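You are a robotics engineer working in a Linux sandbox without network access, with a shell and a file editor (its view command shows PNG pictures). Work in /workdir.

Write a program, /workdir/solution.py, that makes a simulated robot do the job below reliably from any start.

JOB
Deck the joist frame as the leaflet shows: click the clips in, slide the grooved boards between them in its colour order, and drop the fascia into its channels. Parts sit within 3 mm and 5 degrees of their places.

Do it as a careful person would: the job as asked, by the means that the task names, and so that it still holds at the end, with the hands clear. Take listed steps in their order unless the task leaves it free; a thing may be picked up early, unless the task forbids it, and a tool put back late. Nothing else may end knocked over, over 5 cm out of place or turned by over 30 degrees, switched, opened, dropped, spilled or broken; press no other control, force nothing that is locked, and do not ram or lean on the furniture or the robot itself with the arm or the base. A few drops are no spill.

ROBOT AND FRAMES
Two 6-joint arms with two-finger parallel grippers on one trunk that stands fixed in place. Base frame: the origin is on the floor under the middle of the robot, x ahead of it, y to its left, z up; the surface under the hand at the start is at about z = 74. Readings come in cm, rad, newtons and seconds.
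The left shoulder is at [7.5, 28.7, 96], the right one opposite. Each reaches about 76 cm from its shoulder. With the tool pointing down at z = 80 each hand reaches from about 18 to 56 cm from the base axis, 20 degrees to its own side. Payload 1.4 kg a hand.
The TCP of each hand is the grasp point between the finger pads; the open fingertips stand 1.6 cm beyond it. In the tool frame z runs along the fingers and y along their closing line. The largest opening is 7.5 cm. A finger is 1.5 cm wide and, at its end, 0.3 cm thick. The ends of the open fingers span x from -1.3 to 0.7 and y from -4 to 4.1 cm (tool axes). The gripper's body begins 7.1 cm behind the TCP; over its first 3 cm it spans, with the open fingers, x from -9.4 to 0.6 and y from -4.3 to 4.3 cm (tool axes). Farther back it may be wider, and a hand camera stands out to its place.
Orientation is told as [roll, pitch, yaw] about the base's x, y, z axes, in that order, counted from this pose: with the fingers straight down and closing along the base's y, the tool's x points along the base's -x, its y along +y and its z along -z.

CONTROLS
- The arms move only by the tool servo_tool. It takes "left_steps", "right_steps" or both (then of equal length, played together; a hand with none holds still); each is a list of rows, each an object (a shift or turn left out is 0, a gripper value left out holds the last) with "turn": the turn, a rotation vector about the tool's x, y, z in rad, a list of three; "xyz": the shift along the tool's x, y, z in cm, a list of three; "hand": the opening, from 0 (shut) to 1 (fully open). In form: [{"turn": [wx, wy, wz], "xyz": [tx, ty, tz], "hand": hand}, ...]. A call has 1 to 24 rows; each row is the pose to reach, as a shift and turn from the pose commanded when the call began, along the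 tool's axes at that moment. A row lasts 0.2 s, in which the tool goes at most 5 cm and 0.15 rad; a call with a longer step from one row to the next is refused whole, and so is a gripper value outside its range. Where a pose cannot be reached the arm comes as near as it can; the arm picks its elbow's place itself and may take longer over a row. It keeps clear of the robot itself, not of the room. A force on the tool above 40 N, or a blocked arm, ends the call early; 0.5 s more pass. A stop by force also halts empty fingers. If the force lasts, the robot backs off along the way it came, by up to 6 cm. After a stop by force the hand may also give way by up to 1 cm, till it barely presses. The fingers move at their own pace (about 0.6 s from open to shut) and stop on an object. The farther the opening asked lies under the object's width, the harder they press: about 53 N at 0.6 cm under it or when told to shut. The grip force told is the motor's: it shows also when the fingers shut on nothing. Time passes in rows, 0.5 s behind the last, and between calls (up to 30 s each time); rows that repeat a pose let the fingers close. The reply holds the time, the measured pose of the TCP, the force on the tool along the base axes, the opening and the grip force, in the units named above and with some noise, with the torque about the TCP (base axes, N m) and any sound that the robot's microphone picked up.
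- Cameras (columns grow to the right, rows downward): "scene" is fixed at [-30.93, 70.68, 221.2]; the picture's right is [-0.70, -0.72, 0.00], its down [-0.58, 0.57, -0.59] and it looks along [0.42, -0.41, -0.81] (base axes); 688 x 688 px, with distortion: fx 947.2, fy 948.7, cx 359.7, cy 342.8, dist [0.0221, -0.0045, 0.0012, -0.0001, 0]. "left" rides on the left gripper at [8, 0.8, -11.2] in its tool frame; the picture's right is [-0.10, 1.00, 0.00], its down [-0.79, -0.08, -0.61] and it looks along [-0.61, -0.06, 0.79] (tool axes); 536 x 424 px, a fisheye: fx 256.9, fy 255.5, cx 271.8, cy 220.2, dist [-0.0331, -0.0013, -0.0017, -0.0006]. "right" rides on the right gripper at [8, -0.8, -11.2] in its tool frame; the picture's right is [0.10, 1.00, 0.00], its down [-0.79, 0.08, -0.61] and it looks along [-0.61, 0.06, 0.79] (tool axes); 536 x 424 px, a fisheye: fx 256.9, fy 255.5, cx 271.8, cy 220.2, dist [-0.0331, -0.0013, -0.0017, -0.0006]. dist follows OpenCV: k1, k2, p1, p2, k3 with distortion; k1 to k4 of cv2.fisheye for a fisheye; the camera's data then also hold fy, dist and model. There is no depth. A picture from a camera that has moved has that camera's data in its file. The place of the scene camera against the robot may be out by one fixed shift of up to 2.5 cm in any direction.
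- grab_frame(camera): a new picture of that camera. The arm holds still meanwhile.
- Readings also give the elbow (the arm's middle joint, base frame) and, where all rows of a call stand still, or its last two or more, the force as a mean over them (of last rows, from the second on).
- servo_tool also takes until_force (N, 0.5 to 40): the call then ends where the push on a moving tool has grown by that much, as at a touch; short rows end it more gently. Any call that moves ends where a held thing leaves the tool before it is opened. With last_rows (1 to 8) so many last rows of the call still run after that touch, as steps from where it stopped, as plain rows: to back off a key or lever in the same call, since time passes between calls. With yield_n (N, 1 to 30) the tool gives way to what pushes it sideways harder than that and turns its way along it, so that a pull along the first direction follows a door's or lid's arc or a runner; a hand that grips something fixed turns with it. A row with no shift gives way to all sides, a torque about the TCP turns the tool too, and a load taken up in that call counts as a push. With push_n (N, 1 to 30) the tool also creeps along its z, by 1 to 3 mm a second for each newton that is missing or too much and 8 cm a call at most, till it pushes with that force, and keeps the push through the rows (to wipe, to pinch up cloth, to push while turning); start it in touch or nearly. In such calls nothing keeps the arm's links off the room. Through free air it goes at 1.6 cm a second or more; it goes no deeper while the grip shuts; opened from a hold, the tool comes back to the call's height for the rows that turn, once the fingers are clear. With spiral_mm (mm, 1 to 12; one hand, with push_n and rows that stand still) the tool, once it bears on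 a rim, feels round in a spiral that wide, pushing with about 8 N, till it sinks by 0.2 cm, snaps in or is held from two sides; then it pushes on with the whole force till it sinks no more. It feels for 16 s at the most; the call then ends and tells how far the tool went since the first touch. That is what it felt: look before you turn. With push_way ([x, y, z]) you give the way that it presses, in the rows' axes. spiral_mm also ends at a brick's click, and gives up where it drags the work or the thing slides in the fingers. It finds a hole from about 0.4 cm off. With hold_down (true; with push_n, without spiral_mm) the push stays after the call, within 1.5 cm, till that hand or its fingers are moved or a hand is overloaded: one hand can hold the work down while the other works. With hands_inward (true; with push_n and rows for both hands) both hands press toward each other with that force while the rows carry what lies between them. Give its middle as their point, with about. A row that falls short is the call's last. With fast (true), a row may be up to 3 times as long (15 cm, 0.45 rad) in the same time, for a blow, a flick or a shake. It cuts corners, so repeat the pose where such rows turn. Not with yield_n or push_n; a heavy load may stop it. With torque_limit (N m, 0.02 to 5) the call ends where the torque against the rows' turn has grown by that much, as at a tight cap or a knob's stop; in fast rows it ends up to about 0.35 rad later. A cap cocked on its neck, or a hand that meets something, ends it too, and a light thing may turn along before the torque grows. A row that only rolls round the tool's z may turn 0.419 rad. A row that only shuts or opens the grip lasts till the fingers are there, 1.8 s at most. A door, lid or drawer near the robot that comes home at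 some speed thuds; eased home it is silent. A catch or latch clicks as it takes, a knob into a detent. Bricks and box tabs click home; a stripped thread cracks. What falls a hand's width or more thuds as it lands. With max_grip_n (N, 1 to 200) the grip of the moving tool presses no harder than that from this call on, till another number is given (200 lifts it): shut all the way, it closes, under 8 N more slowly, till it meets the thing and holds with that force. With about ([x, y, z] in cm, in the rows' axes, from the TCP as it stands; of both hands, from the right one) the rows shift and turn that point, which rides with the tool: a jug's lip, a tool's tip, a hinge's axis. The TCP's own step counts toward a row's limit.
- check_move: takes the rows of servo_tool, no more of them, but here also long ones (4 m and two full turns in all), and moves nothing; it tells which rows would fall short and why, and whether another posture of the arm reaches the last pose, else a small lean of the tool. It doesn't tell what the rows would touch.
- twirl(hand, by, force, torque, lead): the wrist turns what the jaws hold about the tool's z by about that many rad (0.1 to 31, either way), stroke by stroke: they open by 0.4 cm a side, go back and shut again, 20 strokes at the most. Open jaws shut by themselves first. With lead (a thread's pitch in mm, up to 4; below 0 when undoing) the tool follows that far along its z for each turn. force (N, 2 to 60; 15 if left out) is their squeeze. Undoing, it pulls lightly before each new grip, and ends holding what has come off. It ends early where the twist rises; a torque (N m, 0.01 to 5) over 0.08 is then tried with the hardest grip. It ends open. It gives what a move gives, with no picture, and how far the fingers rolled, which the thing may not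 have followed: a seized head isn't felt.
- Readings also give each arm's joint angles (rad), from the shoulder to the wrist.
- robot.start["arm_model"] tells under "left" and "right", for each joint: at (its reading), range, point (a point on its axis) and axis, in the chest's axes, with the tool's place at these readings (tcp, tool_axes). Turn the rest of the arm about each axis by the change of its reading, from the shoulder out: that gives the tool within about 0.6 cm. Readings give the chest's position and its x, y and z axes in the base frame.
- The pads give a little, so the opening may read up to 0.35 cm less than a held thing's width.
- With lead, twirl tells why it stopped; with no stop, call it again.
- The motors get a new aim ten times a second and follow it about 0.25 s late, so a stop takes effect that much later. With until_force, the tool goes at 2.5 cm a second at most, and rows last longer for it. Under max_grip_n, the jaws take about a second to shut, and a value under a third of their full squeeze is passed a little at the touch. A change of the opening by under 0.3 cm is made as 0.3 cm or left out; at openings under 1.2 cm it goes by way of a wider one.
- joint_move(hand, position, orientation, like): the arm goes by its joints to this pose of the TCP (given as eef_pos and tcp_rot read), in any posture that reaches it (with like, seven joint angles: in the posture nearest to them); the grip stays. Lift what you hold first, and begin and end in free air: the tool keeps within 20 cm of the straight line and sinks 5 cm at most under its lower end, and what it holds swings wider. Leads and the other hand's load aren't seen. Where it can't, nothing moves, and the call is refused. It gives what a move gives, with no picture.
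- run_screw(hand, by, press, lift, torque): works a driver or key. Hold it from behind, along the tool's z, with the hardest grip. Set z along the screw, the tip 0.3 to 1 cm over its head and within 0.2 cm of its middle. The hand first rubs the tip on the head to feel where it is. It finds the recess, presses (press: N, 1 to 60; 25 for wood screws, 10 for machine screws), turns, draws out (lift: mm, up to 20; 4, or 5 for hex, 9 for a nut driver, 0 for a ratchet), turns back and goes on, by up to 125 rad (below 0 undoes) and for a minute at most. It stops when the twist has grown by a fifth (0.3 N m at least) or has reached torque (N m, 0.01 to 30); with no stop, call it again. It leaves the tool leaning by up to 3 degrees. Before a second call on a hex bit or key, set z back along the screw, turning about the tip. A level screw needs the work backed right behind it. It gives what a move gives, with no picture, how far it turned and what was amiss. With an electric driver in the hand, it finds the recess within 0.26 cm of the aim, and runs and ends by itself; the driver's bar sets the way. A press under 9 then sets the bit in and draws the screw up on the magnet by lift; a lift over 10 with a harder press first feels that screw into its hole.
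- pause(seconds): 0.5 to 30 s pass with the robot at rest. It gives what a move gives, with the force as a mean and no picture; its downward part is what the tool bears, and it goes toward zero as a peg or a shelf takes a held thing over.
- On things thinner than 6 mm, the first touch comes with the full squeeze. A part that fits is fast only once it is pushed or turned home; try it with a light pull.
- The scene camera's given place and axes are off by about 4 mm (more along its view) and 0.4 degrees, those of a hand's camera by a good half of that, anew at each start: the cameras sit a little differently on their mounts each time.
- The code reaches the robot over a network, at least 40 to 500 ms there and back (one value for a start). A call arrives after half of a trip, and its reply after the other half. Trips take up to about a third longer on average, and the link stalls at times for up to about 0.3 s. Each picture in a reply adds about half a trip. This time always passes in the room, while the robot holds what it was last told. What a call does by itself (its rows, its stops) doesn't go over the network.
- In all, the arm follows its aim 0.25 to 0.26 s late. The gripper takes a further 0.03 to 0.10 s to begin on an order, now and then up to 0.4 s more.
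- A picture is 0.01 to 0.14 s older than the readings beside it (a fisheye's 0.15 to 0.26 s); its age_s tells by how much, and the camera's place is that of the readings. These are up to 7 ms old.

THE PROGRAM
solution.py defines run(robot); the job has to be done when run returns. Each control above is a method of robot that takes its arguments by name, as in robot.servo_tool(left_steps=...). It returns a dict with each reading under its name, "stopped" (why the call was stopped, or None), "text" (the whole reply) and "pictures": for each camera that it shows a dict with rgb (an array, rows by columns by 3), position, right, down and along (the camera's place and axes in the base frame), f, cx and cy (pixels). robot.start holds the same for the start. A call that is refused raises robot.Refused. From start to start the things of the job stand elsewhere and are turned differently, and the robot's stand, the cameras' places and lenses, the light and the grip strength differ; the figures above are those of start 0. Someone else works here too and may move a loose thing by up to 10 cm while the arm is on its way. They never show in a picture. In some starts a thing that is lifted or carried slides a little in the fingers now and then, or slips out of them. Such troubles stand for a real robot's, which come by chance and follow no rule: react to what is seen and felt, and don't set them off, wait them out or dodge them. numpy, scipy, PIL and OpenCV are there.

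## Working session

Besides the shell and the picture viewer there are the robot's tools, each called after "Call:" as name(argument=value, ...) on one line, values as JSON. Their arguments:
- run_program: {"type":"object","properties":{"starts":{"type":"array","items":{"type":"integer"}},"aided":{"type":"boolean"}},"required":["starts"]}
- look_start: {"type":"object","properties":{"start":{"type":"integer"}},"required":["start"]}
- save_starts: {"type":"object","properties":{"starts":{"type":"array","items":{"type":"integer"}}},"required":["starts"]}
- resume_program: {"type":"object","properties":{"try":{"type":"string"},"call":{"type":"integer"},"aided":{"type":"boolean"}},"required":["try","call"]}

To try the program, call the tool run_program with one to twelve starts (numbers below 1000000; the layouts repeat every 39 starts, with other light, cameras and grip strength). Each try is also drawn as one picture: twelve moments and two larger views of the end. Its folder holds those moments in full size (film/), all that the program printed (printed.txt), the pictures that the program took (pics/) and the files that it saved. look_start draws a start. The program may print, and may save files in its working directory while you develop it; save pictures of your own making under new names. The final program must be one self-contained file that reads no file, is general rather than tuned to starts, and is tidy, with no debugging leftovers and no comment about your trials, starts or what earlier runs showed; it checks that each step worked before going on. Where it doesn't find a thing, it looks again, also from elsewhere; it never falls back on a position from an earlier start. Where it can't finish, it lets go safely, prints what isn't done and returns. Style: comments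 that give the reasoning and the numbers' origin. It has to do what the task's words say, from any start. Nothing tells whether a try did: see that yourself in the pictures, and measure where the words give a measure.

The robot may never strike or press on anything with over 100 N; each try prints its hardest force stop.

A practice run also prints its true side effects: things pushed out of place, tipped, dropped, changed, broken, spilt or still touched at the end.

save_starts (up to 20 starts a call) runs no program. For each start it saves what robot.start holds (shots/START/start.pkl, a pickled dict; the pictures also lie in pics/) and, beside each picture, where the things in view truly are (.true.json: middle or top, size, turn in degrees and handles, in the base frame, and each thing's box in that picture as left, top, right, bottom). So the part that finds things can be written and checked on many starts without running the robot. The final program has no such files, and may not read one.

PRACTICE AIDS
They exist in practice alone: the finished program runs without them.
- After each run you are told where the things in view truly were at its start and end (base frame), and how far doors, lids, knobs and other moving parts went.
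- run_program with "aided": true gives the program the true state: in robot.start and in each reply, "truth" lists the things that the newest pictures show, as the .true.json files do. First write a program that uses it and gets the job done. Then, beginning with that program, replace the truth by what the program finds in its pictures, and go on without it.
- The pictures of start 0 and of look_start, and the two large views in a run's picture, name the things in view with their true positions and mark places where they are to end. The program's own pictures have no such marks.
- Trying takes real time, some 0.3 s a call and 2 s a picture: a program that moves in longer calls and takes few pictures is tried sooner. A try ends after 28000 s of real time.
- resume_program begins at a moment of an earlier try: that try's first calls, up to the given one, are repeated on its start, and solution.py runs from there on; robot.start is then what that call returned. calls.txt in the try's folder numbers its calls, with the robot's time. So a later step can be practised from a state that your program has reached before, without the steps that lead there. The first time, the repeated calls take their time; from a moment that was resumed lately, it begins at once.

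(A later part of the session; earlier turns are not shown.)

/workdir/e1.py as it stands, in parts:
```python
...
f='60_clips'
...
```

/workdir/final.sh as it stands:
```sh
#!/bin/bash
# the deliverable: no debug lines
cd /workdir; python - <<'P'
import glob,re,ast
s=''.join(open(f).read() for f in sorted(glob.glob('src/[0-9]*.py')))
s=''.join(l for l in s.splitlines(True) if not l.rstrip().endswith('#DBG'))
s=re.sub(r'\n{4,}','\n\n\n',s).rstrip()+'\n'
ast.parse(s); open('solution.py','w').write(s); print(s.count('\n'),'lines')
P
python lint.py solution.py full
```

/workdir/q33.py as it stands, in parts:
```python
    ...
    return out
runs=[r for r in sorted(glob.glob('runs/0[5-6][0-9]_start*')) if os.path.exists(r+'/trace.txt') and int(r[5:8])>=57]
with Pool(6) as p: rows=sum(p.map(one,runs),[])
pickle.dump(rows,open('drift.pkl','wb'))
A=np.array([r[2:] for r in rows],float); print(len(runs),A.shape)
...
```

```bash
cd /workdir && grep -h -B1 "  pusher" runs/069_*/trace.txt | grep -v "^--" | paste - - | sed 's/offset.*pusher/ /' | cut -c1-90 | sort | awk 'NR<=8 || NR%5==0'; sed -i 's/int(r\[5:8\])>=57/int(r[5:8])>=69/; s/drift.pkl/drift3.pkl/' q33.py; python q33.py | head -6; cp -r src src_069; ./final.sh; wc solution.py; sed -n '/def push_home/,/def reclick/p' solution.py
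```

```text
   frame 0.72/50   [0.5  0.02 0.15] [-1.6 -0.6 -0.4] 5
   frame 0.81/123   [ 0.04  0.06 -0.02] [ 0.3 -0.   0.1] 35
   frame 0.85/115   [-0.17  0.12  0.43] [-2.8 -0.6 -0. ] 35
   frame 0.85/121   [-0.08 -0.    0.26] [-0.1  0.6  0.3] 35
   frame 0.87/135   [-0.21  0.07  0.64] [-2.3 -0.1  0.2] 35
   frame 0.87/45   [ 0.34 -0.    0.13] [-2.  -0.9  0.3] 5
   frame 0.88/104   [-0.32 -0.16  0.35] [-1.1  1.3  0.1] 35
   frame 0.88/111 BAD   [0. 0. 0.] [ 0.  0. -0.] 35
   frame 0.90/50   [ 0.98 -0.11 -0.2 ] [-1.6  0.1 -0.9] 5
   frame 0.92/92   [ 0.49  0.28 -0.4 ] [ 2.3 -2.3  0.2] 25
   frame 0.93/90   [ 0.58 -0.46  0.55] [ 1.7 -2.3  0.1] 25
   frame 0.95/106   [-0.4  -0.23  0.37] [-0.8  2.   0. ] 35
   frame 0.98/46   [ 0.39 -0.1   0.06] [-1.5 -0.9  0.3] 5
   frame 1.00/43   [ 0.64  0.07 -0.65] [2.1 1.1 0.4] 0
   frame 1.00/88   [ 0.39  0.29 -0.77] [ 3.9 -0.8  0.4] 25
12 (436, 16)
1 123 err [ 0.02 -0.02  0.11] [0.05 0.04 0.05] cum [0.11 0.05] [0.04 0.05] err-cum x -0.09 0.08
2 123 err [ 0.08 -0.01  0.1 ] [0.06 0.03 0.06] cum [0.13 0.03] [0.06 0.06] err-cum x -0.06 0.09
3 83 err [ 0.08 -0.02  0.09] [0.06 0.04 0.05] cum [0.15 0.01] [0.07 0.06] err-cum x -0.07 0.09
4 46 err [ 0.08 -0.    0.1 ] [0.08 0.06 0.06] cum [ 0.18 -0.02] [0.08 0.07] err-cum x -0.09 0.12
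5 26 err [ 0.08 -0.01  0.09] [0.09 0.06 0.04] cum [ 0.22 -0.04] [0.1  0.08] err-cum x -0.13 0.14
2645 lines
unused globals []
unused methods []
unread attrs set()
unused local dark_spots {'merit'}
  2645  18428 142425 solution.py
    def push_home(self):
        """Let go, the board lies flat and turns freely, so the far clips' tapered fins can centre its nose."""
        room, porter, hand = self.room, self.porter, self.porter.hand
        leans = self.pushing_leans(hand)
        tool = functools.partial(self.pusher, min(leans, key=leans.get, default=35))

        def short():
            return (inv(room.frame) @ (tool(0) - hand.pose))[0, 3]

        entered, pushes, caught = STOP_X - JOIST_X, 0, False  # how short of home it is once its nose is past the tapers
        for _ in range(8):
            room.go(hand, tool(room.laid[self.lane] + 2, 4), PUSH_GAP, height=0)
            lying = self.sight_laid()
            astray = abs((inv(room.frame) @ lying @ NOSE)[1, 3] - self.lane)
            # Wood against wood, the watcher may be 4 mm out; a board that looks that near after two pushes is home as well.
            if pushes and room.laid[self.lane] < (HOME if pushes == 1 else 0.55):
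                room.laid[self.lane] = 0
                return
            # The fins' tips catch a nose that is 3 mm off the middle.
            if room.laid[self.lane] > entered + 0.7 and (caught or astray > 0.22):
                self.guide_in(lying)
                caught = False
                continue
            # A board that slid down in the fingers has passed for a hand that is lower than it is; that would push over its top.
            room.sight_frame(hand, hand.look())
            hand.settle(tool(room.laid[self.lane] + 1.0), 0.3, 2, 0.3)
            caught = room.laid[self.lane] > entered
            if caught:
                hand.follow([porter.shifted(short() - room.laid[self.lane] + 2.5, 0, 0.15)], pace=0.35)
                caught = short() > entered
            if not caught:
                # A command 1.5 cm beyond the stop presses with about 4 N; a second push is twice as hard.
                hand.slide((tool(-3 if pushes else -1.5) - hand.pose)[:3, 3], pace=0.8)
                pushes += 1
            room.laid[self.lane] = np.clip(short(), 0, room.laid[self.lane])
            hand.move(tool(room.laid[self.lane] + 1.0), pace=3, rest=0)
        raise Setback(f'the {self.board.name} stops short of the back stop')

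    def reclick(self):
```

Call:
run_program(starts=[1012,1013,1014,1015,1016,1017,1018,1019,1020,1021,1022,1023])

```text
start 1012: the program ran to its end; ended at 740 s after 414 calls; force stops 0; side effects: none; picture: runs/070_start1012/film.png
truly, at the start (base frame, cm): grey grooved board middle [50.7, 38.4, 75.2], turned -87.0 degrees; beige grooved board middle [50.1, 49.0, 75.2], turned -89.0 degrees; red grooved board middle [32.1, 39.4, 75.2], turned -136.0 degrees; white fascia board middle [29.0, -14.9, 77.7], turned -98.0 degrees; black deck clip middle [45.7, -4.7, 76.6], turned -88.0 degrees; black deck clip middle [45.8, -8.5, 76.6], turned -88.0 degrees; black deck clip middle [46.0, -12.3, 76.6], turned -88.0 degrees; black deck clip middle [46.1, -16.1, 76.6], turned -88.0 degrees; black deck clip middle [50.7, -4.6, 76.6], turned -88.0 degrees; black deck clip middle [50.8, -8.4, 76.6], turned -88.0 degrees; black deck clip middle [51.0, -12.1, 76.6], turned -88.0 degrees; black deck clip middle [51.1, -15.9, 76.6], turned -88.0 degrees; folded blue t-shirt middle [34.8, -50.2, 77.1], turned -89.0 degrees; folded blue t-shirt middle [35.1, -49.8, 75.0], turned -91.0 degrees; clip holder middle [48.4, -10.3, 75.0], turned -88.0 degrees; deck leaflet middle [69.6, 6.2, 87.3], turned -101.0 degrees
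truly, at the end (base frame, cm): grey grooved board middle [43.2, 21.4, 80.2], turned -90.0 degrees; beige grooved board middle [43.2, 15.0, 80.2], turned -90.0 degrees; red grooved board middle [43.3, 8.6, 80.2], turned -90.0 degrees; white fascia board middle [33.8, 15.0, 77.7], turned -90.0 degrees; black deck clip middle [48.2, 24.6, 79.6], turned -90.0 degrees; black deck clip middle [48.2, 11.8, 79.6], turned -89.0 degrees; black deck clip middle [48.2, 5.4, 79.6], turned -89.0 degrees; black deck clip middle [38.2, 24.6, 79.6], turned -90.0 degrees; black deck clip middle [48.2, 18.2, 79.6], turned -90.0 degrees; black deck clip middle [38.2, 18.2, 79.6], turned -90.0 degrees; black deck clip middle [38.2, 11.8, 79.6], turned -90.0 degrees; black deck clip middle [38.2, 5.4, 79.6], turned -90.0 degrees; folded blue t-shirt middle [34.8, -50.2, 77.1], turned -89.0 degrees; folded blue t-shirt middle [35.1, -49.8, 75.0], turned -91.0 degrees; clip holder middle [47.9, -10.4, 75.0], turned -89.0 degrees
Setback: the beige board is not where it was.
The deck is done.

start 1013: the program ran to its end; ended at 898 s after 399 calls; force stops 0; side effects: none; picture: runs/070_start1013/film.png
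truly, at the start (base frame, cm): grey grooved board middle [57.3, 21.1, 75.2], turned -84.0 degrees; beige grooved board middle [54.2, 30.2, 75.2], turned -93.0 degrees; red grooved board middle [34.9, 15.9, 75.2], turned 5.0 degrees; white fascia board middle [33.5, -17.7, 77.7], turned -65.0 degrees; black deck clip middle [48.9, -22.4, 76.6], turned -95.0 degrees; black deck clip middle [48.6, -26.1, 76.6], turned -95.0 degrees; black deck clip middle [48.2, -29.9, 76.6], turned -95.0 degrees; black deck clip middle [47.9, -33.7, 76.6], turned -95.0 degrees; black deck clip middle [53.9, -22.8, 76.6], turned -95.0 degrees; black deck clip middle [53.5, -26.6, 76.6], turned -95.0 degrees; black deck clip middle [53.2, -30.4, 76.6], turned -95.0 degrees; black deck clip middle [52.9, -34.1, 76.6], turned -95.0 degrees; folded blue t-shirt middle [44.7, -65.2, 77.1], turned -89.0 degrees; folded blue t-shirt middle [45.0, -64.8, 75.0], turned -91.0 degrees; clip holder middle [50.9, -28.2, 75.0], turned -95.0 degrees
truly, at the end (base frame, cm): grey grooved board middle [53.3, 6.3, 80.2], turned -90.0 degrees; beige grooved board middle [53.3, 0.0, 80.2], turned -90.0 degrees; red grooved board middle [53.2, -6.4, 80.2], turned -90.0 degrees; white fascia board middle [43.8, 0.0, 77.7], turned 90.0 degrees; black deck clip middle [58.2, 9.6, 79.6], turned -89.0 degrees; black deck clip middle [58.2, -9.6, 79.6], turned -90.0 degrees; black deck clip middle [58.2, -3.2, 79.6], turned -90.0 degrees; black deck clip middle [48.2, 9.6, 79.6], turned -90.0 degrees; black deck clip middle [48.2, 3.2, 79.6], turned -90.0 degrees; black deck clip middle [48.2, -3.2, 79.6], turned -90.0 degrees; black deck clip middle [48.2, -9.6, 79.6], turned -90.0 degrees; black deck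 clip middle [58.2, 3.2, 79.6], turned -91.0 degrees; clip holder middle [50.0, -28.3, 75.0], turned -95.0 degrees; orange border piece middle [47.2, 48.9, 75.1], turned -1.0 degrees; brown border piece middle [47.2, 55.5, 75.1], turned 1.0 degrees
Setback: the red board has been moved.
The deck is done.

start 1014: the program ran to its end; ended at 844 s after 422 calls; force stops 0; side effects: none; picture: runs/070_start1014/film.png
truly, at the start (base frame, cm): grey grooved board middle [67.3, 26.1, 75.2], turned -98.0 degrees; beige grooved board middle [59.8, 37.1, 75.2], turned -91.0 degrees; red grooved board middle [35.6, 23.8, 75.2], turned 30.0 degrees; white fascia board middle [32.8, -18.5, 77.7], turned -101.0 degrees; black deck clip middle [41.6, -18.4, 76.6], turned -83.0 degrees; black deck clip middle [42.0, -22.1, 76.6], turned -83.0 degrees; black deck clip middle [42.4, -25.9, 76.6], turned -83.0 degrees; black deck clip middle [42.8, -29.7, 76.6], turned -83.0 degrees; black deck clip middle [46.5, -17.8, 76.6], turned -83.0 degrees; black deck clip middle [46.9, -21.6, 76.6], turned -83.0 degrees; black deck clip middle [47.4, -25.4, 76.6], turned -83.0 degrees; black deck clip middle [47.8, -29.1, 76.6], turned -83.0 degrees; folded blue t-shirt middle [44.8, -60.2, 77.1], turned -89.0 degrees; folded blue t-shirt middle [45.1, -59.8, 75.0], turned -91.0 degrees; clip holder middle [44.7, -23.7, 75.0], turned -83.0 degrees
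truly, at the end (base frame, cm): grey grooved board middle [53.3, 11.4, 80.2], turned -90.0 degrees; beige grooved board middle [53.3, 5.0, 80.2], turned -90.0 degrees; red grooved board middle [53.3, -1.3, 80.2], turned 90.0 degrees; white fascia board middle [43.8, 5.1, 77.7], turned -90.0 degrees; black deck clip middle [58.2, 14.6, 79.6], turned -90.0 degrees; black deck clip middle [58.2, 8.2, 79.6], turned -90.0 degrees; black deck clip middle [58.2, 1.8, 79.6], turned -89.0 degrees; black deck clip middle [58.2, -4.6, 79.6], turned -91.0 degrees; black deck clip middle [48.2, 14.6, 79.6], turned -90.0 degrees; black deck clip middle [48.2, 8.2, 79.6], turned -90.0 degrees; black deck clip middle [48.2, 1.8, 79.6], turned -90.0 degrees; black deck clip middle [48.2, -4.6, 79.6], turned -91.0 degrees; clip holder middle [43.9, -23.9, 75.0], turned -84.0 degrees; orange border piece middle [47.2, 53.9, 75.1], turned -1.0 degrees; folded blue t-shirt middle [44.8, -60.2, 77.1], turned -89.0 degrees; folded blue t-shirt middle [45.1, -59.8, 75.0], turned -91.0 degrees
The deck is done.

start 1015: the program ran to its end; ended at 885 s after 502 calls; force stops 0; side effects: none; picture: runs/070_start1015/film.png
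truly, at the start (base frame, cm): grey grooved board middle [54.5, 26.0, 75.2], turned -96.0 degrees; beige grooved board middle [67.2, 35.1, 75.2], turned -98.0 degrees; red grooved board middle [34.0, 25.9, 75.2], turned -14.0 degrees; white fascia board middle [33.8, -10.9, 77.7], turned -68.0 degrees; black deck clip middle [50.3, -13.5, 76.6], turned -98.0 degrees; black deck clip middle [49.8, -17.3, 76.6], turned -98.0 degrees; black deck clip middle [49.2, -21.0, 76.6], turned -98.0 degrees; black deck clip middle [48.7, -24.8, 76.6], turned -98.0 degrees; black deck clip middle [55.2, -14.2, 76.6], turned -98.0 degrees; black deck clip middle [54.7, -18.0, 76.6], turned -98.0 degrees; black deck clip middle [54.2, -21.7, 76.6], turned -98.0 degrees; black deck clip middle [53.7, -25.5, 76.6], turned -98.0 degrees; clip holder middle [52.0, -19.5, 75.0], turned -98.0 degrees
truly, at the end (base frame, cm): grey grooved board middle [53.3, 11.4, 80.2], turned -90.0 degrees; beige grooved board middle [53.3, 5.0, 80.2], turned -90.0 degrees; red grooved board middle [53.3, -1.4, 80.2], turned -90.0 degrees; white fascia board middle [43.7, 5.0, 77.7], turned -90.0 degrees; black deck clip middle [58.2, 14.6, 79.6], turned -89.0 degrees; black deck clip middle [58.2, -4.6, 79.6], turned -91.0 degrees; black deck clip middle [58.2, 1.8, 79.6], turned -88.0 degrees; black deck clip middle [48.2, 14.6, 79.6], turned -90.0 degrees; black deck clip middle [58.2, 8.2, 79.6], turned -91.0 degrees; black deck clip middle [48.2, 8.2, 79.6], turned -90.0 degrees; black deck clip middle [48.2, 1.8, 79.6], turned -90.0 degrees; black deck clip middle [48.2, -4.6, 79.6], turned -90.0 degrees; clip holder middle [51.0, -19.7, 75.0], turned -97.0 degrees; orange border piece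 middle [47.2, 53.9, 75.1], turned -1.0 degrees; folded blue t-shirt middle [44.7, -60.2, 77.1], turned -89.0 degrees; folded blue t-shirt middle [45.0, -59.8, 75.0], turned -91.0 degrees
The deck is done.

start 1016: the program ran to its end; ended at 655 s after 341 calls; force stops 0; side effects: none; picture: runs/070_start1016/film.png
truly, at the start (base frame, cm): grey grooved board middle [52.5, 23.2, 75.2], turned -91.0 degrees; beige grooved board middle [56.6, 33.4, 75.2], turned -80.0 degrees; red grooved board middle [30.3, 19.3, 75.2], turned -166.0 degrees; white fascia board middle [28.1, -19.4, 77.7], turned -83.0 degrees; black deck clip middle [39.2, -25.2, 76.6], turned -78.0 degrees; black deck clip middle [39.9, -28.9, 76.6], turned -78.0 degrees; black deck clip middle [40.7, -32.7, 76.6], turned -78.0 degrees; black deck clip middle [41.5, -36.4, 76.6], turned -78.0 degrees; black deck clip middle [44.1, -24.2, 76.6], turned -78.0 degrees; black deck clip middle [44.8, -27.9, 76.6], turned -78.0 degrees; black deck clip middle [45.6, -31.7, 76.6], turned -78.0 degrees; black deck clip middle [46.4, -35.4, 76.6], turned -78.0 degrees; clip holder middle [42.8, -30.3, 75.0], turned -78.0 degrees
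truly, at the end (base frame, cm): grey grooved board middle [48.3, 6.3, 80.2], turned -90.0 degrees; beige grooved board middle [48.3, -0.1, 80.2], turned -90.0 degrees; red grooved board middle [48.3, -6.4, 80.2], turned -90.0 degrees; white fascia board middle [38.7, -0.1, 77.7], turned -90.0 degrees; black deck clip middle [53.2, -3.2, 79.6], turned -91.0 degrees; black deck clip middle [53.2, 3.2, 79.6], turned -90.0 degrees; black deck clip middle [53.2, 9.6, 79.6], turned -91.0 degrees; black deck clip middle [53.2, -9.6, 79.6], turned -91.0 degrees; black deck clip middle [43.2, 9.6, 79.6], turned -90.0 degrees; black deck clip middle [43.2, 3.2, 79.6], turned -90.0 degrees; black deck clip middle [43.2, -3.2, 79.6], turned -90.0 degrees; black deck clip middle [43.2, -9.6, 79.6], turned -90.0 degrees; clip holder middle [42.4, -30.3, 75.0], turned -78.0 degrees; orange border piece middle [42.2, 48.9, 75.1], turned -1.0 degrees; brown border piece middle [42.2, 55.5, 75.1], turned 1.0 degrees; orange border piece middle [58.2, 48.9, 75.1], turned -1.0 degrees
The deck is done.

start 1017: the program ran to its end; ended at 827 s after 364 calls; force stops 0; side effects: none; picture: runs/070_start1017/film.png
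truly, at the start (base frame, cm): grey grooved board middle [47.0, 27.7, 75.2], turned -82.0 degrees; beige grooved board middle [51.9, 38.5, 75.2], turned -93.0 degrees; red grooved board middle [25.1, 28.2, 75.2], turned -22.0 degrees; white fascia board middle [23.6, -23.0, 77.7], turned -80.0 degrees; black deck clip middle [33.1, -13.5, 76.6], turned -86.0 degrees; black deck clip middle [33.3, -17.2, 76.6], turned -86.0 degrees; black deck clip middle [33.6, -21.0, 76.6], turned -86.0 degrees; black deck clip middle [33.9, -24.8, 76.6], turned -86.0 degrees; black deck clip middle [38.1, -13.1, 76.6], turned -86.0 degrees; black deck clip middle [38.3, -16.9, 76.6], turned -86.0 degrees; black deck clip middle [38.6, -20.7, 76.6], turned -86.0 degrees; black deck clip middle [38.9, -24.5, 76.6], turned -86.0 degrees; clip holder middle [36.0, -19.0, 75.0], turned -86.0 degrees; deck leaflet middle [67.2, -4.3, 87.3], turned -89.0 degrees; folded blue t-shirt middle [34.7, -60.2, 77.1], turned -89.0 degrees; folded blue t-shirt middle [35.0, -59.8, 75.0], turned -91.0 degrees
truly, at the end (base frame, cm): grey grooved board middle [43.3, 11.5, 80.2], turned -90.0 degrees; beige grooved board middle [43.3, 5.0, 80.2], turned -90.0 degrees; red grooved board middle [43.2, -1.4, 80.2], turned 90.0 degrees; white fascia board middle [33.7, 5.0, 77.7], turned 90.0 degrees; black deck clip middle [48.2, 14.6, 79.6], turned -90.0 degrees; black deck clip middle [48.2, 8.2, 79.6], turned -91.0 degrees; black deck clip middle [38.2, 8.2, 79.6], turned -90.0 degrees; black deck clip middle [38.2, 1.8, 79.6], turned -89.0 degrees; black deck clip middle [48.2, 1.8, 79.6], turned -90.0 degrees; black deck clip middle [48.2, -4.6, 79.6], turned -91.0 degrees; black deck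 clip middle [38.2, 14.6, 79.6], turned -91.0 degrees; black deck clip middle [38.2, -4.6, 79.6], turned -90.0 degrees; clip holder middle [35.8, -18.8, 75.0], turned -87.0 degrees; orange border piece middle [37.2, 53.9, 75.1], turned -1.0 degrees; folded blue t-shirt middle [34.7, -60.2, 77.1], turned -89.0 degrees; folded blue t-shirt middle [35.0, -59.8, 75.0], turned -91.0 degrees
The deck is done.

start 1018: the program ran to its end; ended at 889 s after 465 calls; force stops 0; side effects: none; picture: runs/070_start1018/film.png
truly, at the start (base frame, cm): grey grooved board middle [55.1, 32.5, 75.2], turned -78.0 degrees; beige grooved board middle [64.8, 42.8, 75.2], turned -98.0 degrees; red grooved board middle [35.0, 32.5, 75.2], turned -1.0 degrees; white fascia board middle [27.4, -7.6, 77.7], turned -90.0 degrees; black deck clip middle [49.4, -16.4, 76.6], turned -79.0 degrees; black deck clip middle [50.1, -20.1, 76.6], turned -79.0 degrees; black deck clip middle [50.8, -23.9, 76.6], turned -79.0 degrees; black deck clip middle [51.6, -27.6, 76.6], turned -79.0 degrees; black deck clip middle [54.3, -15.4, 76.6], turned -79.0 degrees; black deck clip middle [55.0, -19.2, 76.6], turned -79.0 degrees; black deck clip middle [55.7, -22.9, 76.6], turned -79.0 degrees; black deck clip middle [56.5, -26.6, 76.6], turned -79.0 degrees; folded blue t-shirt middle [44.8, -55.2, 77.1], turned -89.0 degrees; folded blue t-shirt middle [45.1, -54.8, 75.0], turned -91.0 degrees; clip holder middle [52.9, -21.5, 75.0], turned -79.0 degrees
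truly, at the end (base frame, cm): grey grooved board middle [53.2, 16.4, 80.2], turned -90.0 degrees; beige grooved board middle [53.3, 10.0, 80.2], turned -90.0 degrees; red grooved board middle [53.3, 3.6, 80.2], turned -90.0 degrees; white fascia board middle [43.8, 10.0, 77.7], turned -90.0 degrees; black deck clip middle [58.2, 19.6, 79.6], turned -90.0 degrees; black deck clip middle [58.2, 13.2, 79.6], turned -90.0 degrees; black deck clip middle [58.2, 6.8, 79.6], turned -90.0 degrees; black deck clip middle [58.2, 0.4, 79.6], turned -90.0 degrees; black deck clip middle [48.2, 19.6, 79.6], turned -90.0 degrees; black deck clip middle [48.2, 13.2, 79.6], turned -90.0 degrees; black deck clip middle [48.2, 6.8, 79.6], turned -90.0 degrees; black deck clip middle [48.2, 0.4, 79.6], turned -90.0 degrees; clip holder middle [51.9, -21.7, 75.0], turned -78.0 degrees; folded blue t-shirt middle [44.8, -55.2, 77.1], turned -89.0 degrees; folded blue t-shirt middle [45.1, -54.8, 75.0], turned -91.0 degrees
Setback: what the right hand held has slipped out.
The deck is done.

start 1019: the program ran to its end; ended at 853 s after 426 calls; force stops 0; side effects: none; picture: runs/070_start1019/film.png
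truly, at the start (base frame, cm): grey grooved board middle [46.1, 33.2, 75.2], turned -94.0 degrees; beige grooved board middle [55.3, 44.5, 75.2], turned -87.0 degrees; red grooved board middle [26.1, 31.7, 75.2], turned -4.0 degrees; white fascia board middle [25.0, -5.4, 77.7], turned -88.0 degrees; black deck clip middle [42.3, -11.8, 76.6], turned -130.0 degrees; black deck clip middle [39.9, -14.8, 76.6], turned -130.0 degrees; black deck clip middle [37.4, -17.7, 76.6], turned -130.0 degrees; black deck clip middle [35.0, -20.6, 76.6], turned -130.0 degrees; black deck clip middle [46.1, -15.0, 76.6], turned -130.0 degrees; black deck clip middle [43.7, -18.0, 76.6], turned -130.0 degrees; black deck clip middle [41.3, -20.9, 76.6], turned -130.0 degrees; black deck clip middle [38.9, -23.8, 76.6], turned -130.0 degrees; clip holder middle [40.6, -17.8, 75.0], turned -130.0 degrees; deck leaflet middle [70.0, -3.3, 87.3], turned -85.0 degrees
truly, at the end (base frame, cm): grey grooved board middle [43.2, 16.4, 80.2], turned -90.0 degrees; beige grooved board middle [43.2, 10.1, 80.2], turned -90.0 degrees; red grooved board middle [43.2, 3.6, 80.2], turned -90.0 degrees; white fascia board middle [33.7, 10.0, 77.7], turned -90.0 degrees; black deck clip middle [48.2, 19.6, 79.6], turned -90.0 degrees; black deck clip middle [48.2, 13.2, 79.6], turned -90.0 degrees; black deck clip middle [48.2, 6.8, 79.6], turned -89.0 degrees; black deck clip middle [48.2, 0.4, 79.6], turned -90.0 degrees; black deck clip middle [38.2, 19.6, 79.6], turned -89.0 degrees; black deck clip middle [38.2, 13.2, 79.6], turned -90.0 degrees; black deck clip middle [38.2, 6.8, 79.6], turned -90.0 degrees; black deck clip middle [38.2, 0.4, 79.6], turned -89.0 degrees; clip holder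 middle [40.3, -17.9, 75.0], turned -129.0 degrees; folded blue t-shirt middle [34.8, -55.2, 77.1], turned -89.0 degrees; folded blue t-shirt middle [35.1, -54.8, 75.0], turned -91.0 degrees; orange border piece middle [37.2, 58.9, 75.1], turned -1.0 degrees
The deck is done.

start 1020: the program ran to its end; ended at 652 s after 329 calls; force stops 0; side effects: none; picture: runs/070_start1020/film.png
truly, at the start (base frame, cm): grey grooved board middle [45.6, 21.7, 75.2], turned -78.0 degrees; beige grooved board middle [56.4, 31.6, 75.2], turned -92.0 degrees; red grooved board middle [26.8, 21.3, 75.2], turned -25.0 degrees; white fascia board middle [28.1, -26.2, 77.7], turned -101.0 degrees; black deck clip middle [43.1, -25.6, 76.6], turned -76.0 degrees; black deck clip middle [44.1, -29.3, 76.6], turned -76.0 degrees; black deck clip middle [45.0, -33.0, 76.6], turned -76.0 degrees; black deck clip middle [46.0, -36.7, 76.6], turned -76.0 degrees; black deck clip middle [48.0, -24.4, 76.6], turned -76.0 degrees; black deck clip middle [48.9, -28.1, 76.6], turned -76.0 degrees; black deck clip middle [49.9, -31.8, 76.6], turned -76.0 degrees; black deck clip middle [50.8, -35.4, 76.6], turned -76.0 degrees; folded blue t-shirt middle [34.8, -65.2, 77.1], turned -89.0 degrees; folded blue t-shirt middle [35.1, -64.8, 75.0], turned -91.0 degrees; clip holder middle [47.0, -30.5, 75.0], turned -76.0 degrees; deck leaflet middle [69.1, -4.2, 87.3], turned -98.0 degrees
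truly, at the end (base frame, cm): grey grooved board middle [43.3, 6.5, 80.2], turned -90.0 degrees; beige grooved board middle [43.2, 0.0, 80.2], turned -90.0 degrees; red grooved board middle [43.3, -6.4, 80.2], turned -90.0 degrees; white fascia board middle [33.8, 0.0, 77.7], turned -90.0 degrees; black deck clip middle [48.2, 3.2, 79.6], turned -90.0 degrees; black deck clip middle [48.2, 9.6, 79.6], turned -91.0 degrees; black deck clip middle [48.2, -9.6, 79.6], turned -90.0 degrees; black deck clip middle [38.2, 9.6, 79.6], turned -90.0 degrees; black deck clip middle [38.2, 3.2, 79.6], turned -90.0 degrees; black deck clip middle [38.2, -3.2, 79.6], turned -90.0 degrees; black deck clip middle [38.2, -9.6, 79.6], turned -90.0 degrees; clip holder middle [46.5, -30.7, 75.0], turned -75.0 degrees; orange border piece middle [37.2, 48.9, 75.1], turned -1.0 degrees; brown border piece middle [37.2, 55.5, 75.1], turned 1.0 degrees; orange border piece middle [53.2, 48.9, 75.1], turned -1.0 degrees; brown border piece middle [37.2, 62.1, 75.1], turned 1.0 degrees
The deck is done.

start 1021: the program ran to its end; ended at 1006 s after 493 calls; force stops 0; side effects: none; picture: runs/070_start1021/film.png
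truly, at the start (base frame, cm): grey grooved board middle [64.2, 30.3, 75.2], turned -96.0 degrees; beige grooved board middle [53.3, 44.6, 75.2], turned 33.0 degrees; red grooved board middle [32.0, 35.9, 75.2], turned 8.0 degrees; white fascia board middle [36.0, -9.5, 77.7], turned -85.0 degrees; black deck clip middle [48.8, -14.7, 76.6], turned -95.0 degrees; black deck clip middle [48.5, -18.5, 76.6], turned -95.0 degrees; black deck clip middle [48.2, -22.3, 76.6], turned -95.0 degrees; black deck clip middle [47.9, -26.1, 76.6], turned -95.0 degrees; black deck clip middle [53.8, -15.1, 76.6], turned -95.0 degrees; black deck clip middle [53.5, -18.9, 76.6], turned -95.0 degrees; black deck clip middle [53.2, -22.7, 76.6], turned -95.0 degrees; black deck clip middle [52.9, -26.5, 76.6], turned -95.0 degrees; folded blue t-shirt middle [44.8, -55.2, 77.1], turned -89.0 degrees; folded blue t-shirt middle [45.1, -54.8, 75.0], turned -91.0 degrees; clip holder middle [50.9, -20.6, 75.0], turned -95.0 degrees
truly, at the end (base frame, cm): grey grooved board middle [53.2, 16.4, 80.2], turned -90.0 degrees; beige grooved board middle [53.2, 10.0, 80.2], turned 90.0 degrees; red grooved board middle [53.3, 3.6, 80.2], turned -90.0 degrees; white fascia board middle [43.7, 10.0, 77.7], turned -90.0 degrees; black deck clip middle [58.2, 19.6, 79.6], turned -89.0 degrees; black deck clip middle [58.2, 13.2, 79.6], turned -90.0 degrees; black deck clip middle [58.2, 0.4, 79.6], turned -89.0 degrees; black deck clip middle [48.2, 19.6, 79.6], turned -90.0 degrees; black deck clip middle [48.2, 13.2, 79.6], turned -90.0 degrees; black deck clip middle [48.2, 6.8, 79.6], turned -90.0 degrees; black deck clip middle [48.2, 0.4, 79.6], turned -90.0 degrees; black deck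 clip middle [58.2, 6.8, 79.6], turned -89.0 degrees; clip holder middle [50.1, -20.7, 75.0], turned -94.0 degrees; folded blue t-shirt middle [44.8, -55.2, 77.1], turned -89.0 degrees; folded blue t-shirt middle [45.1, -54.8, 75.0], turned -91.0 degrees; orange border piece middle [47.2, 58.9, 75.1], turned -1.0 degrees
The deck is done.

start 1022: the program ran to its end; ended at 775 s after 404 calls; force stops 0; side effects: none; picture: runs/070_start1022/film.png
truly, at the start (base frame, cm): grey grooved board middle [60.9, 27.0, 75.2], turned -79.0 degrees; beige grooved board middle [57.8, 39.8, 75.2], turned -91.0 degrees; red grooved board middle [38.9, 31.4, 75.2], turned 140.0 degrees; white fascia board middle [35.5, -16.6, 77.7], turned -109.0 degrees; black deck clip middle [45.3, -18.3, 76.6], turned -88.0 degrees; black deck clip middle [45.4, -22.1, 76.6], turned -88.0 degrees; black deck clip middle [45.5, -25.9, 76.6], turned -88.0 degrees; black deck clip middle [45.6, -29.7, 76.6], turned -88.0 degrees; black deck clip middle [50.3, -18.2, 76.6], turned -88.0 degrees; black deck clip middle [50.4, -22.0, 76.6], turned -88.0 degrees; black deck clip middle [50.5, -25.8, 76.6], turned -88.0 degrees; black deck clip middle [50.6, -29.6, 76.6], turned -88.0 degrees; folded blue t-shirt middle [44.8, -60.2, 77.1], turned -89.0 degrees; folded blue t-shirt middle [45.1, -59.8, 75.0], turned -91.0 degrees; clip holder middle [48.0, -24.0, 75.0], turned -88.0 degrees
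truly, at the end (base frame, cm): grey grooved board middle [53.3, 11.4, 80.2], turned -90.0 degrees; beige grooved board middle [53.3, 5.0, 80.2], turned -90.0 degrees; red grooved board middle [53.3, -1.4, 80.2], turned 90.0 degrees; white fascia board middle [43.7, 5.0, 77.7], turned -90.0 degrees; black deck clip middle [58.2, 14.6, 79.6], turned -90.0 degrees; black deck clip middle [58.2, 8.2, 79.6], turned -90.0 degrees; black deck clip middle [58.2, -4.6, 79.6], turned -90.0 degrees; black deck clip middle [58.2, 1.8, 79.6], turned -91.0 degrees; black deck clip middle [48.2, 14.6, 79.6], turned -90.0 degrees; black deck clip middle [48.2, 8.2, 79.6], turned -90.0 degrees; black deck clip middle [48.2, 1.8, 79.6], turned -90.0 degrees; black deck clip middle [48.2, -4.6, 79.6], turned -90.0 degrees; clip holder middle [47.2, -24.1, 75.0], turned -88.0 degrees; orange border piece middle [47.2, 53.9, 75.1], turned -1.0 degrees; folded blue t-shirt middle [44.8, -60.2, 77.1], turned -89.0 degrees; folded blue t-shirt middle [45.1, -59.8, 75.0], turned -91.0 degrees
The deck is done.

start 1023: the program ran to its end; ended at 834 s after 450 calls; force stops 0; side effects: none; picture: runs/070_start1023/film.png
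truly, at the start (base frame, cm): grey grooved board middle [49.5, 36.5, 75.2], turned -71.0 degrees; beige grooved board middle [49.6, 50.0, 75.2], turned -93.0 degrees; red grooved board middle [29.5, 42.3, 75.2], turned -18.0 degrees; white fascia board middle [29.9, -3.2, 77.7], turned -103.0 degrees; black deck clip middle [42.5, -11.9, 76.6], turned -61.0 degrees; black deck clip middle [44.3, -15.3, 76.6], turned -61.0 degrees; black deck clip middle [46.1, -18.6, 76.6], turned -61.0 degrees; black deck clip middle [47.9, -22.0, 76.6], turned -61.0 degrees; black deck clip middle [46.9, -9.5, 76.6], turned -61.0 degrees; black deck clip middle [48.7, -12.9, 76.6], turned -61.0 degrees; black deck clip middle [50.5, -16.2, 76.6], turned -61.0 degrees; black deck clip middle [52.3, -19.6, 76.6], turned -61.0 degrees; folded blue t-shirt middle [39.7, -50.2, 77.1], turned -89.0 degrees; folded blue t-shirt middle [40.0, -49.8, 75.0], turned -91.0 degrees; clip holder middle [47.4, -15.8, 75.0], turned -61.0 degrees
truly, at the end (base frame, cm): grey grooved board middle [48.3, 21.3, 80.2], turned -90.0 degrees; beige grooved board middle [48.3, 15.0, 80.2], turned -90.0 degrees; red grooved board middle [48.3, 8.5, 80.2], turned -90.0 degrees; white fascia board middle [38.7, 14.9, 77.7], turned -90.0 degrees; black deck clip middle [53.2, 24.6, 79.6], turned -90.0 degrees; black deck clip middle [53.2, 5.4, 79.6], turned -90.0 degrees; black deck clip middle [43.2, 24.6, 79.6], turned -90.0 degrees; black deck clip middle [43.2, 18.2, 79.6], turned -90.0 degrees; black deck clip middle [43.2, 11.8, 79.6], turned -90.0 degrees; black deck clip middle [43.2, 5.4, 79.6], turned -91.0 degrees; clip holder middle [46.6, -16.1, 75.0], turned -61.0 degrees; folded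 blue t-shirt middle [39.7, -50.2, 77.1], turned -89.0 degrees; folded blue t-shirt middle [40.0, -49.8, 75.0], turned -91.0 degrees
Setback: what the left hand held has slipped out.
The deck is done.
```

```bash
cd /workdir && cp solution.py safe_070.py && python -c "
from PIL import Image
ims=[Image.open(f'runs/070_start{s}/film.png').convert('RGB') for s in (1020,1023)]
print(ims[0].size)
W,H=ims[0].size
c=[im.crop((0,int(H*0.6),W,H)) for im in ims]
o=Image.new('RGB',(W,c[0].size[1]*2))
for i,im in enumerate(c): o.paste(im,(0,i*im.size[1]))
o.save('v/a.png')
"
```

```text
(1280, 1000)
```

View /workdir/v/a.png

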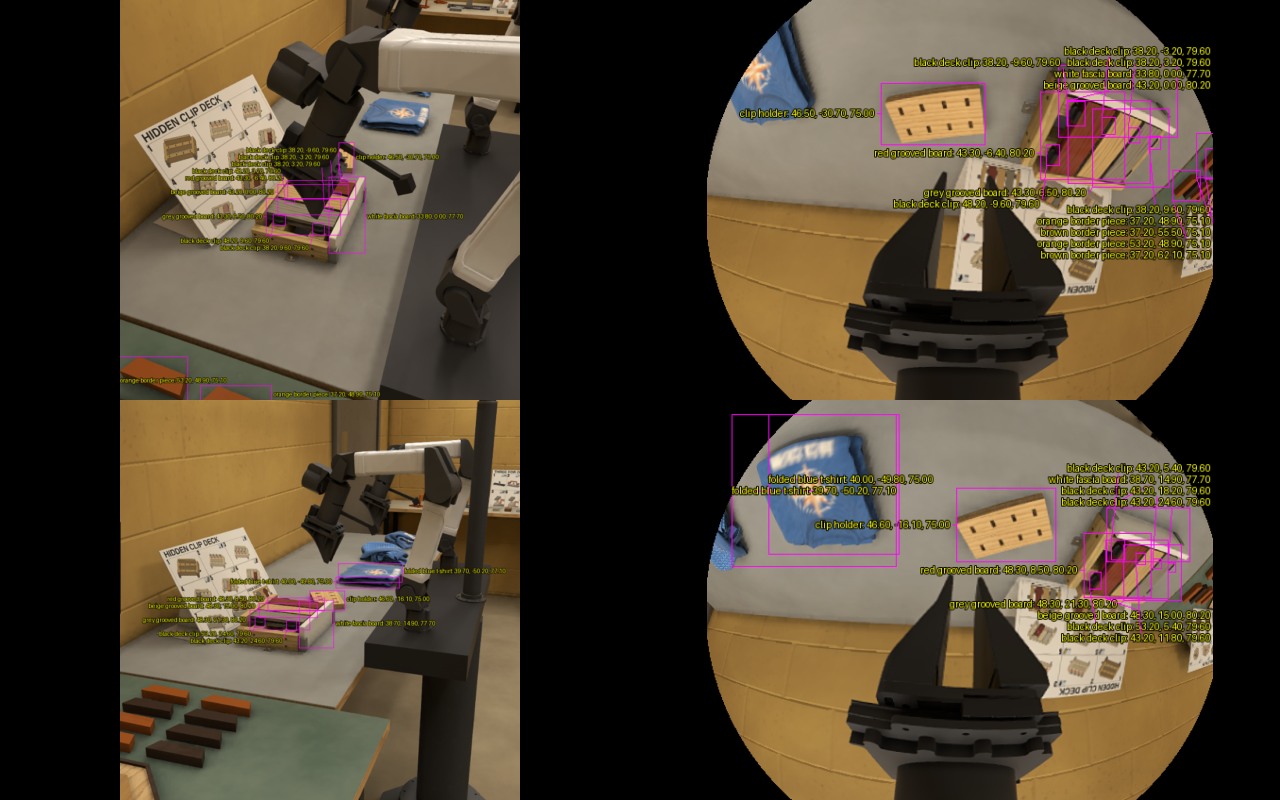

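```bash
cd /workdir && python - <<'EOF'
from PIL import Image
import glob,re
ims=[]
for s in (1020,1023):
    fs=sorted(glob.glob(f'runs/070_start{s}/pics/*_left.png')+glob.glob(f'runs/070_start{s}/pics/*_right.png'))
    ns=[(int(f.split('/')[-1][:3]),f) for f in fs]
    # the first pair of consecutive left/right pictures after the start: the review before the first board
    pairs=[(a,b) for a,b in zip(ns,ns[1:]) if a[0]>120 and b[0]==a[0]+1 and 'left' in a[1] and 'right' in b[1]]
    print(s,[p[0][0] for p in pairs])
    p=pairs[0] if s==1020 else pairs[-4]
    ims+= [Image.open(f).convert('RGB').rotate(180).crop((0,120,536,424)) for _,f in p]
o=Image.new('RGB',(536*2,304*2))
for i,im in enumerate(ims): o.paste(im,((i%2)*536,(i//2)*304))
o.resize((1608,912),Image.LANCZOS).save('v/a.png')
EOF
```

```text
1020 [186, 235, 287, 342]
1023 [277, 346, 359, 407, 454]
```

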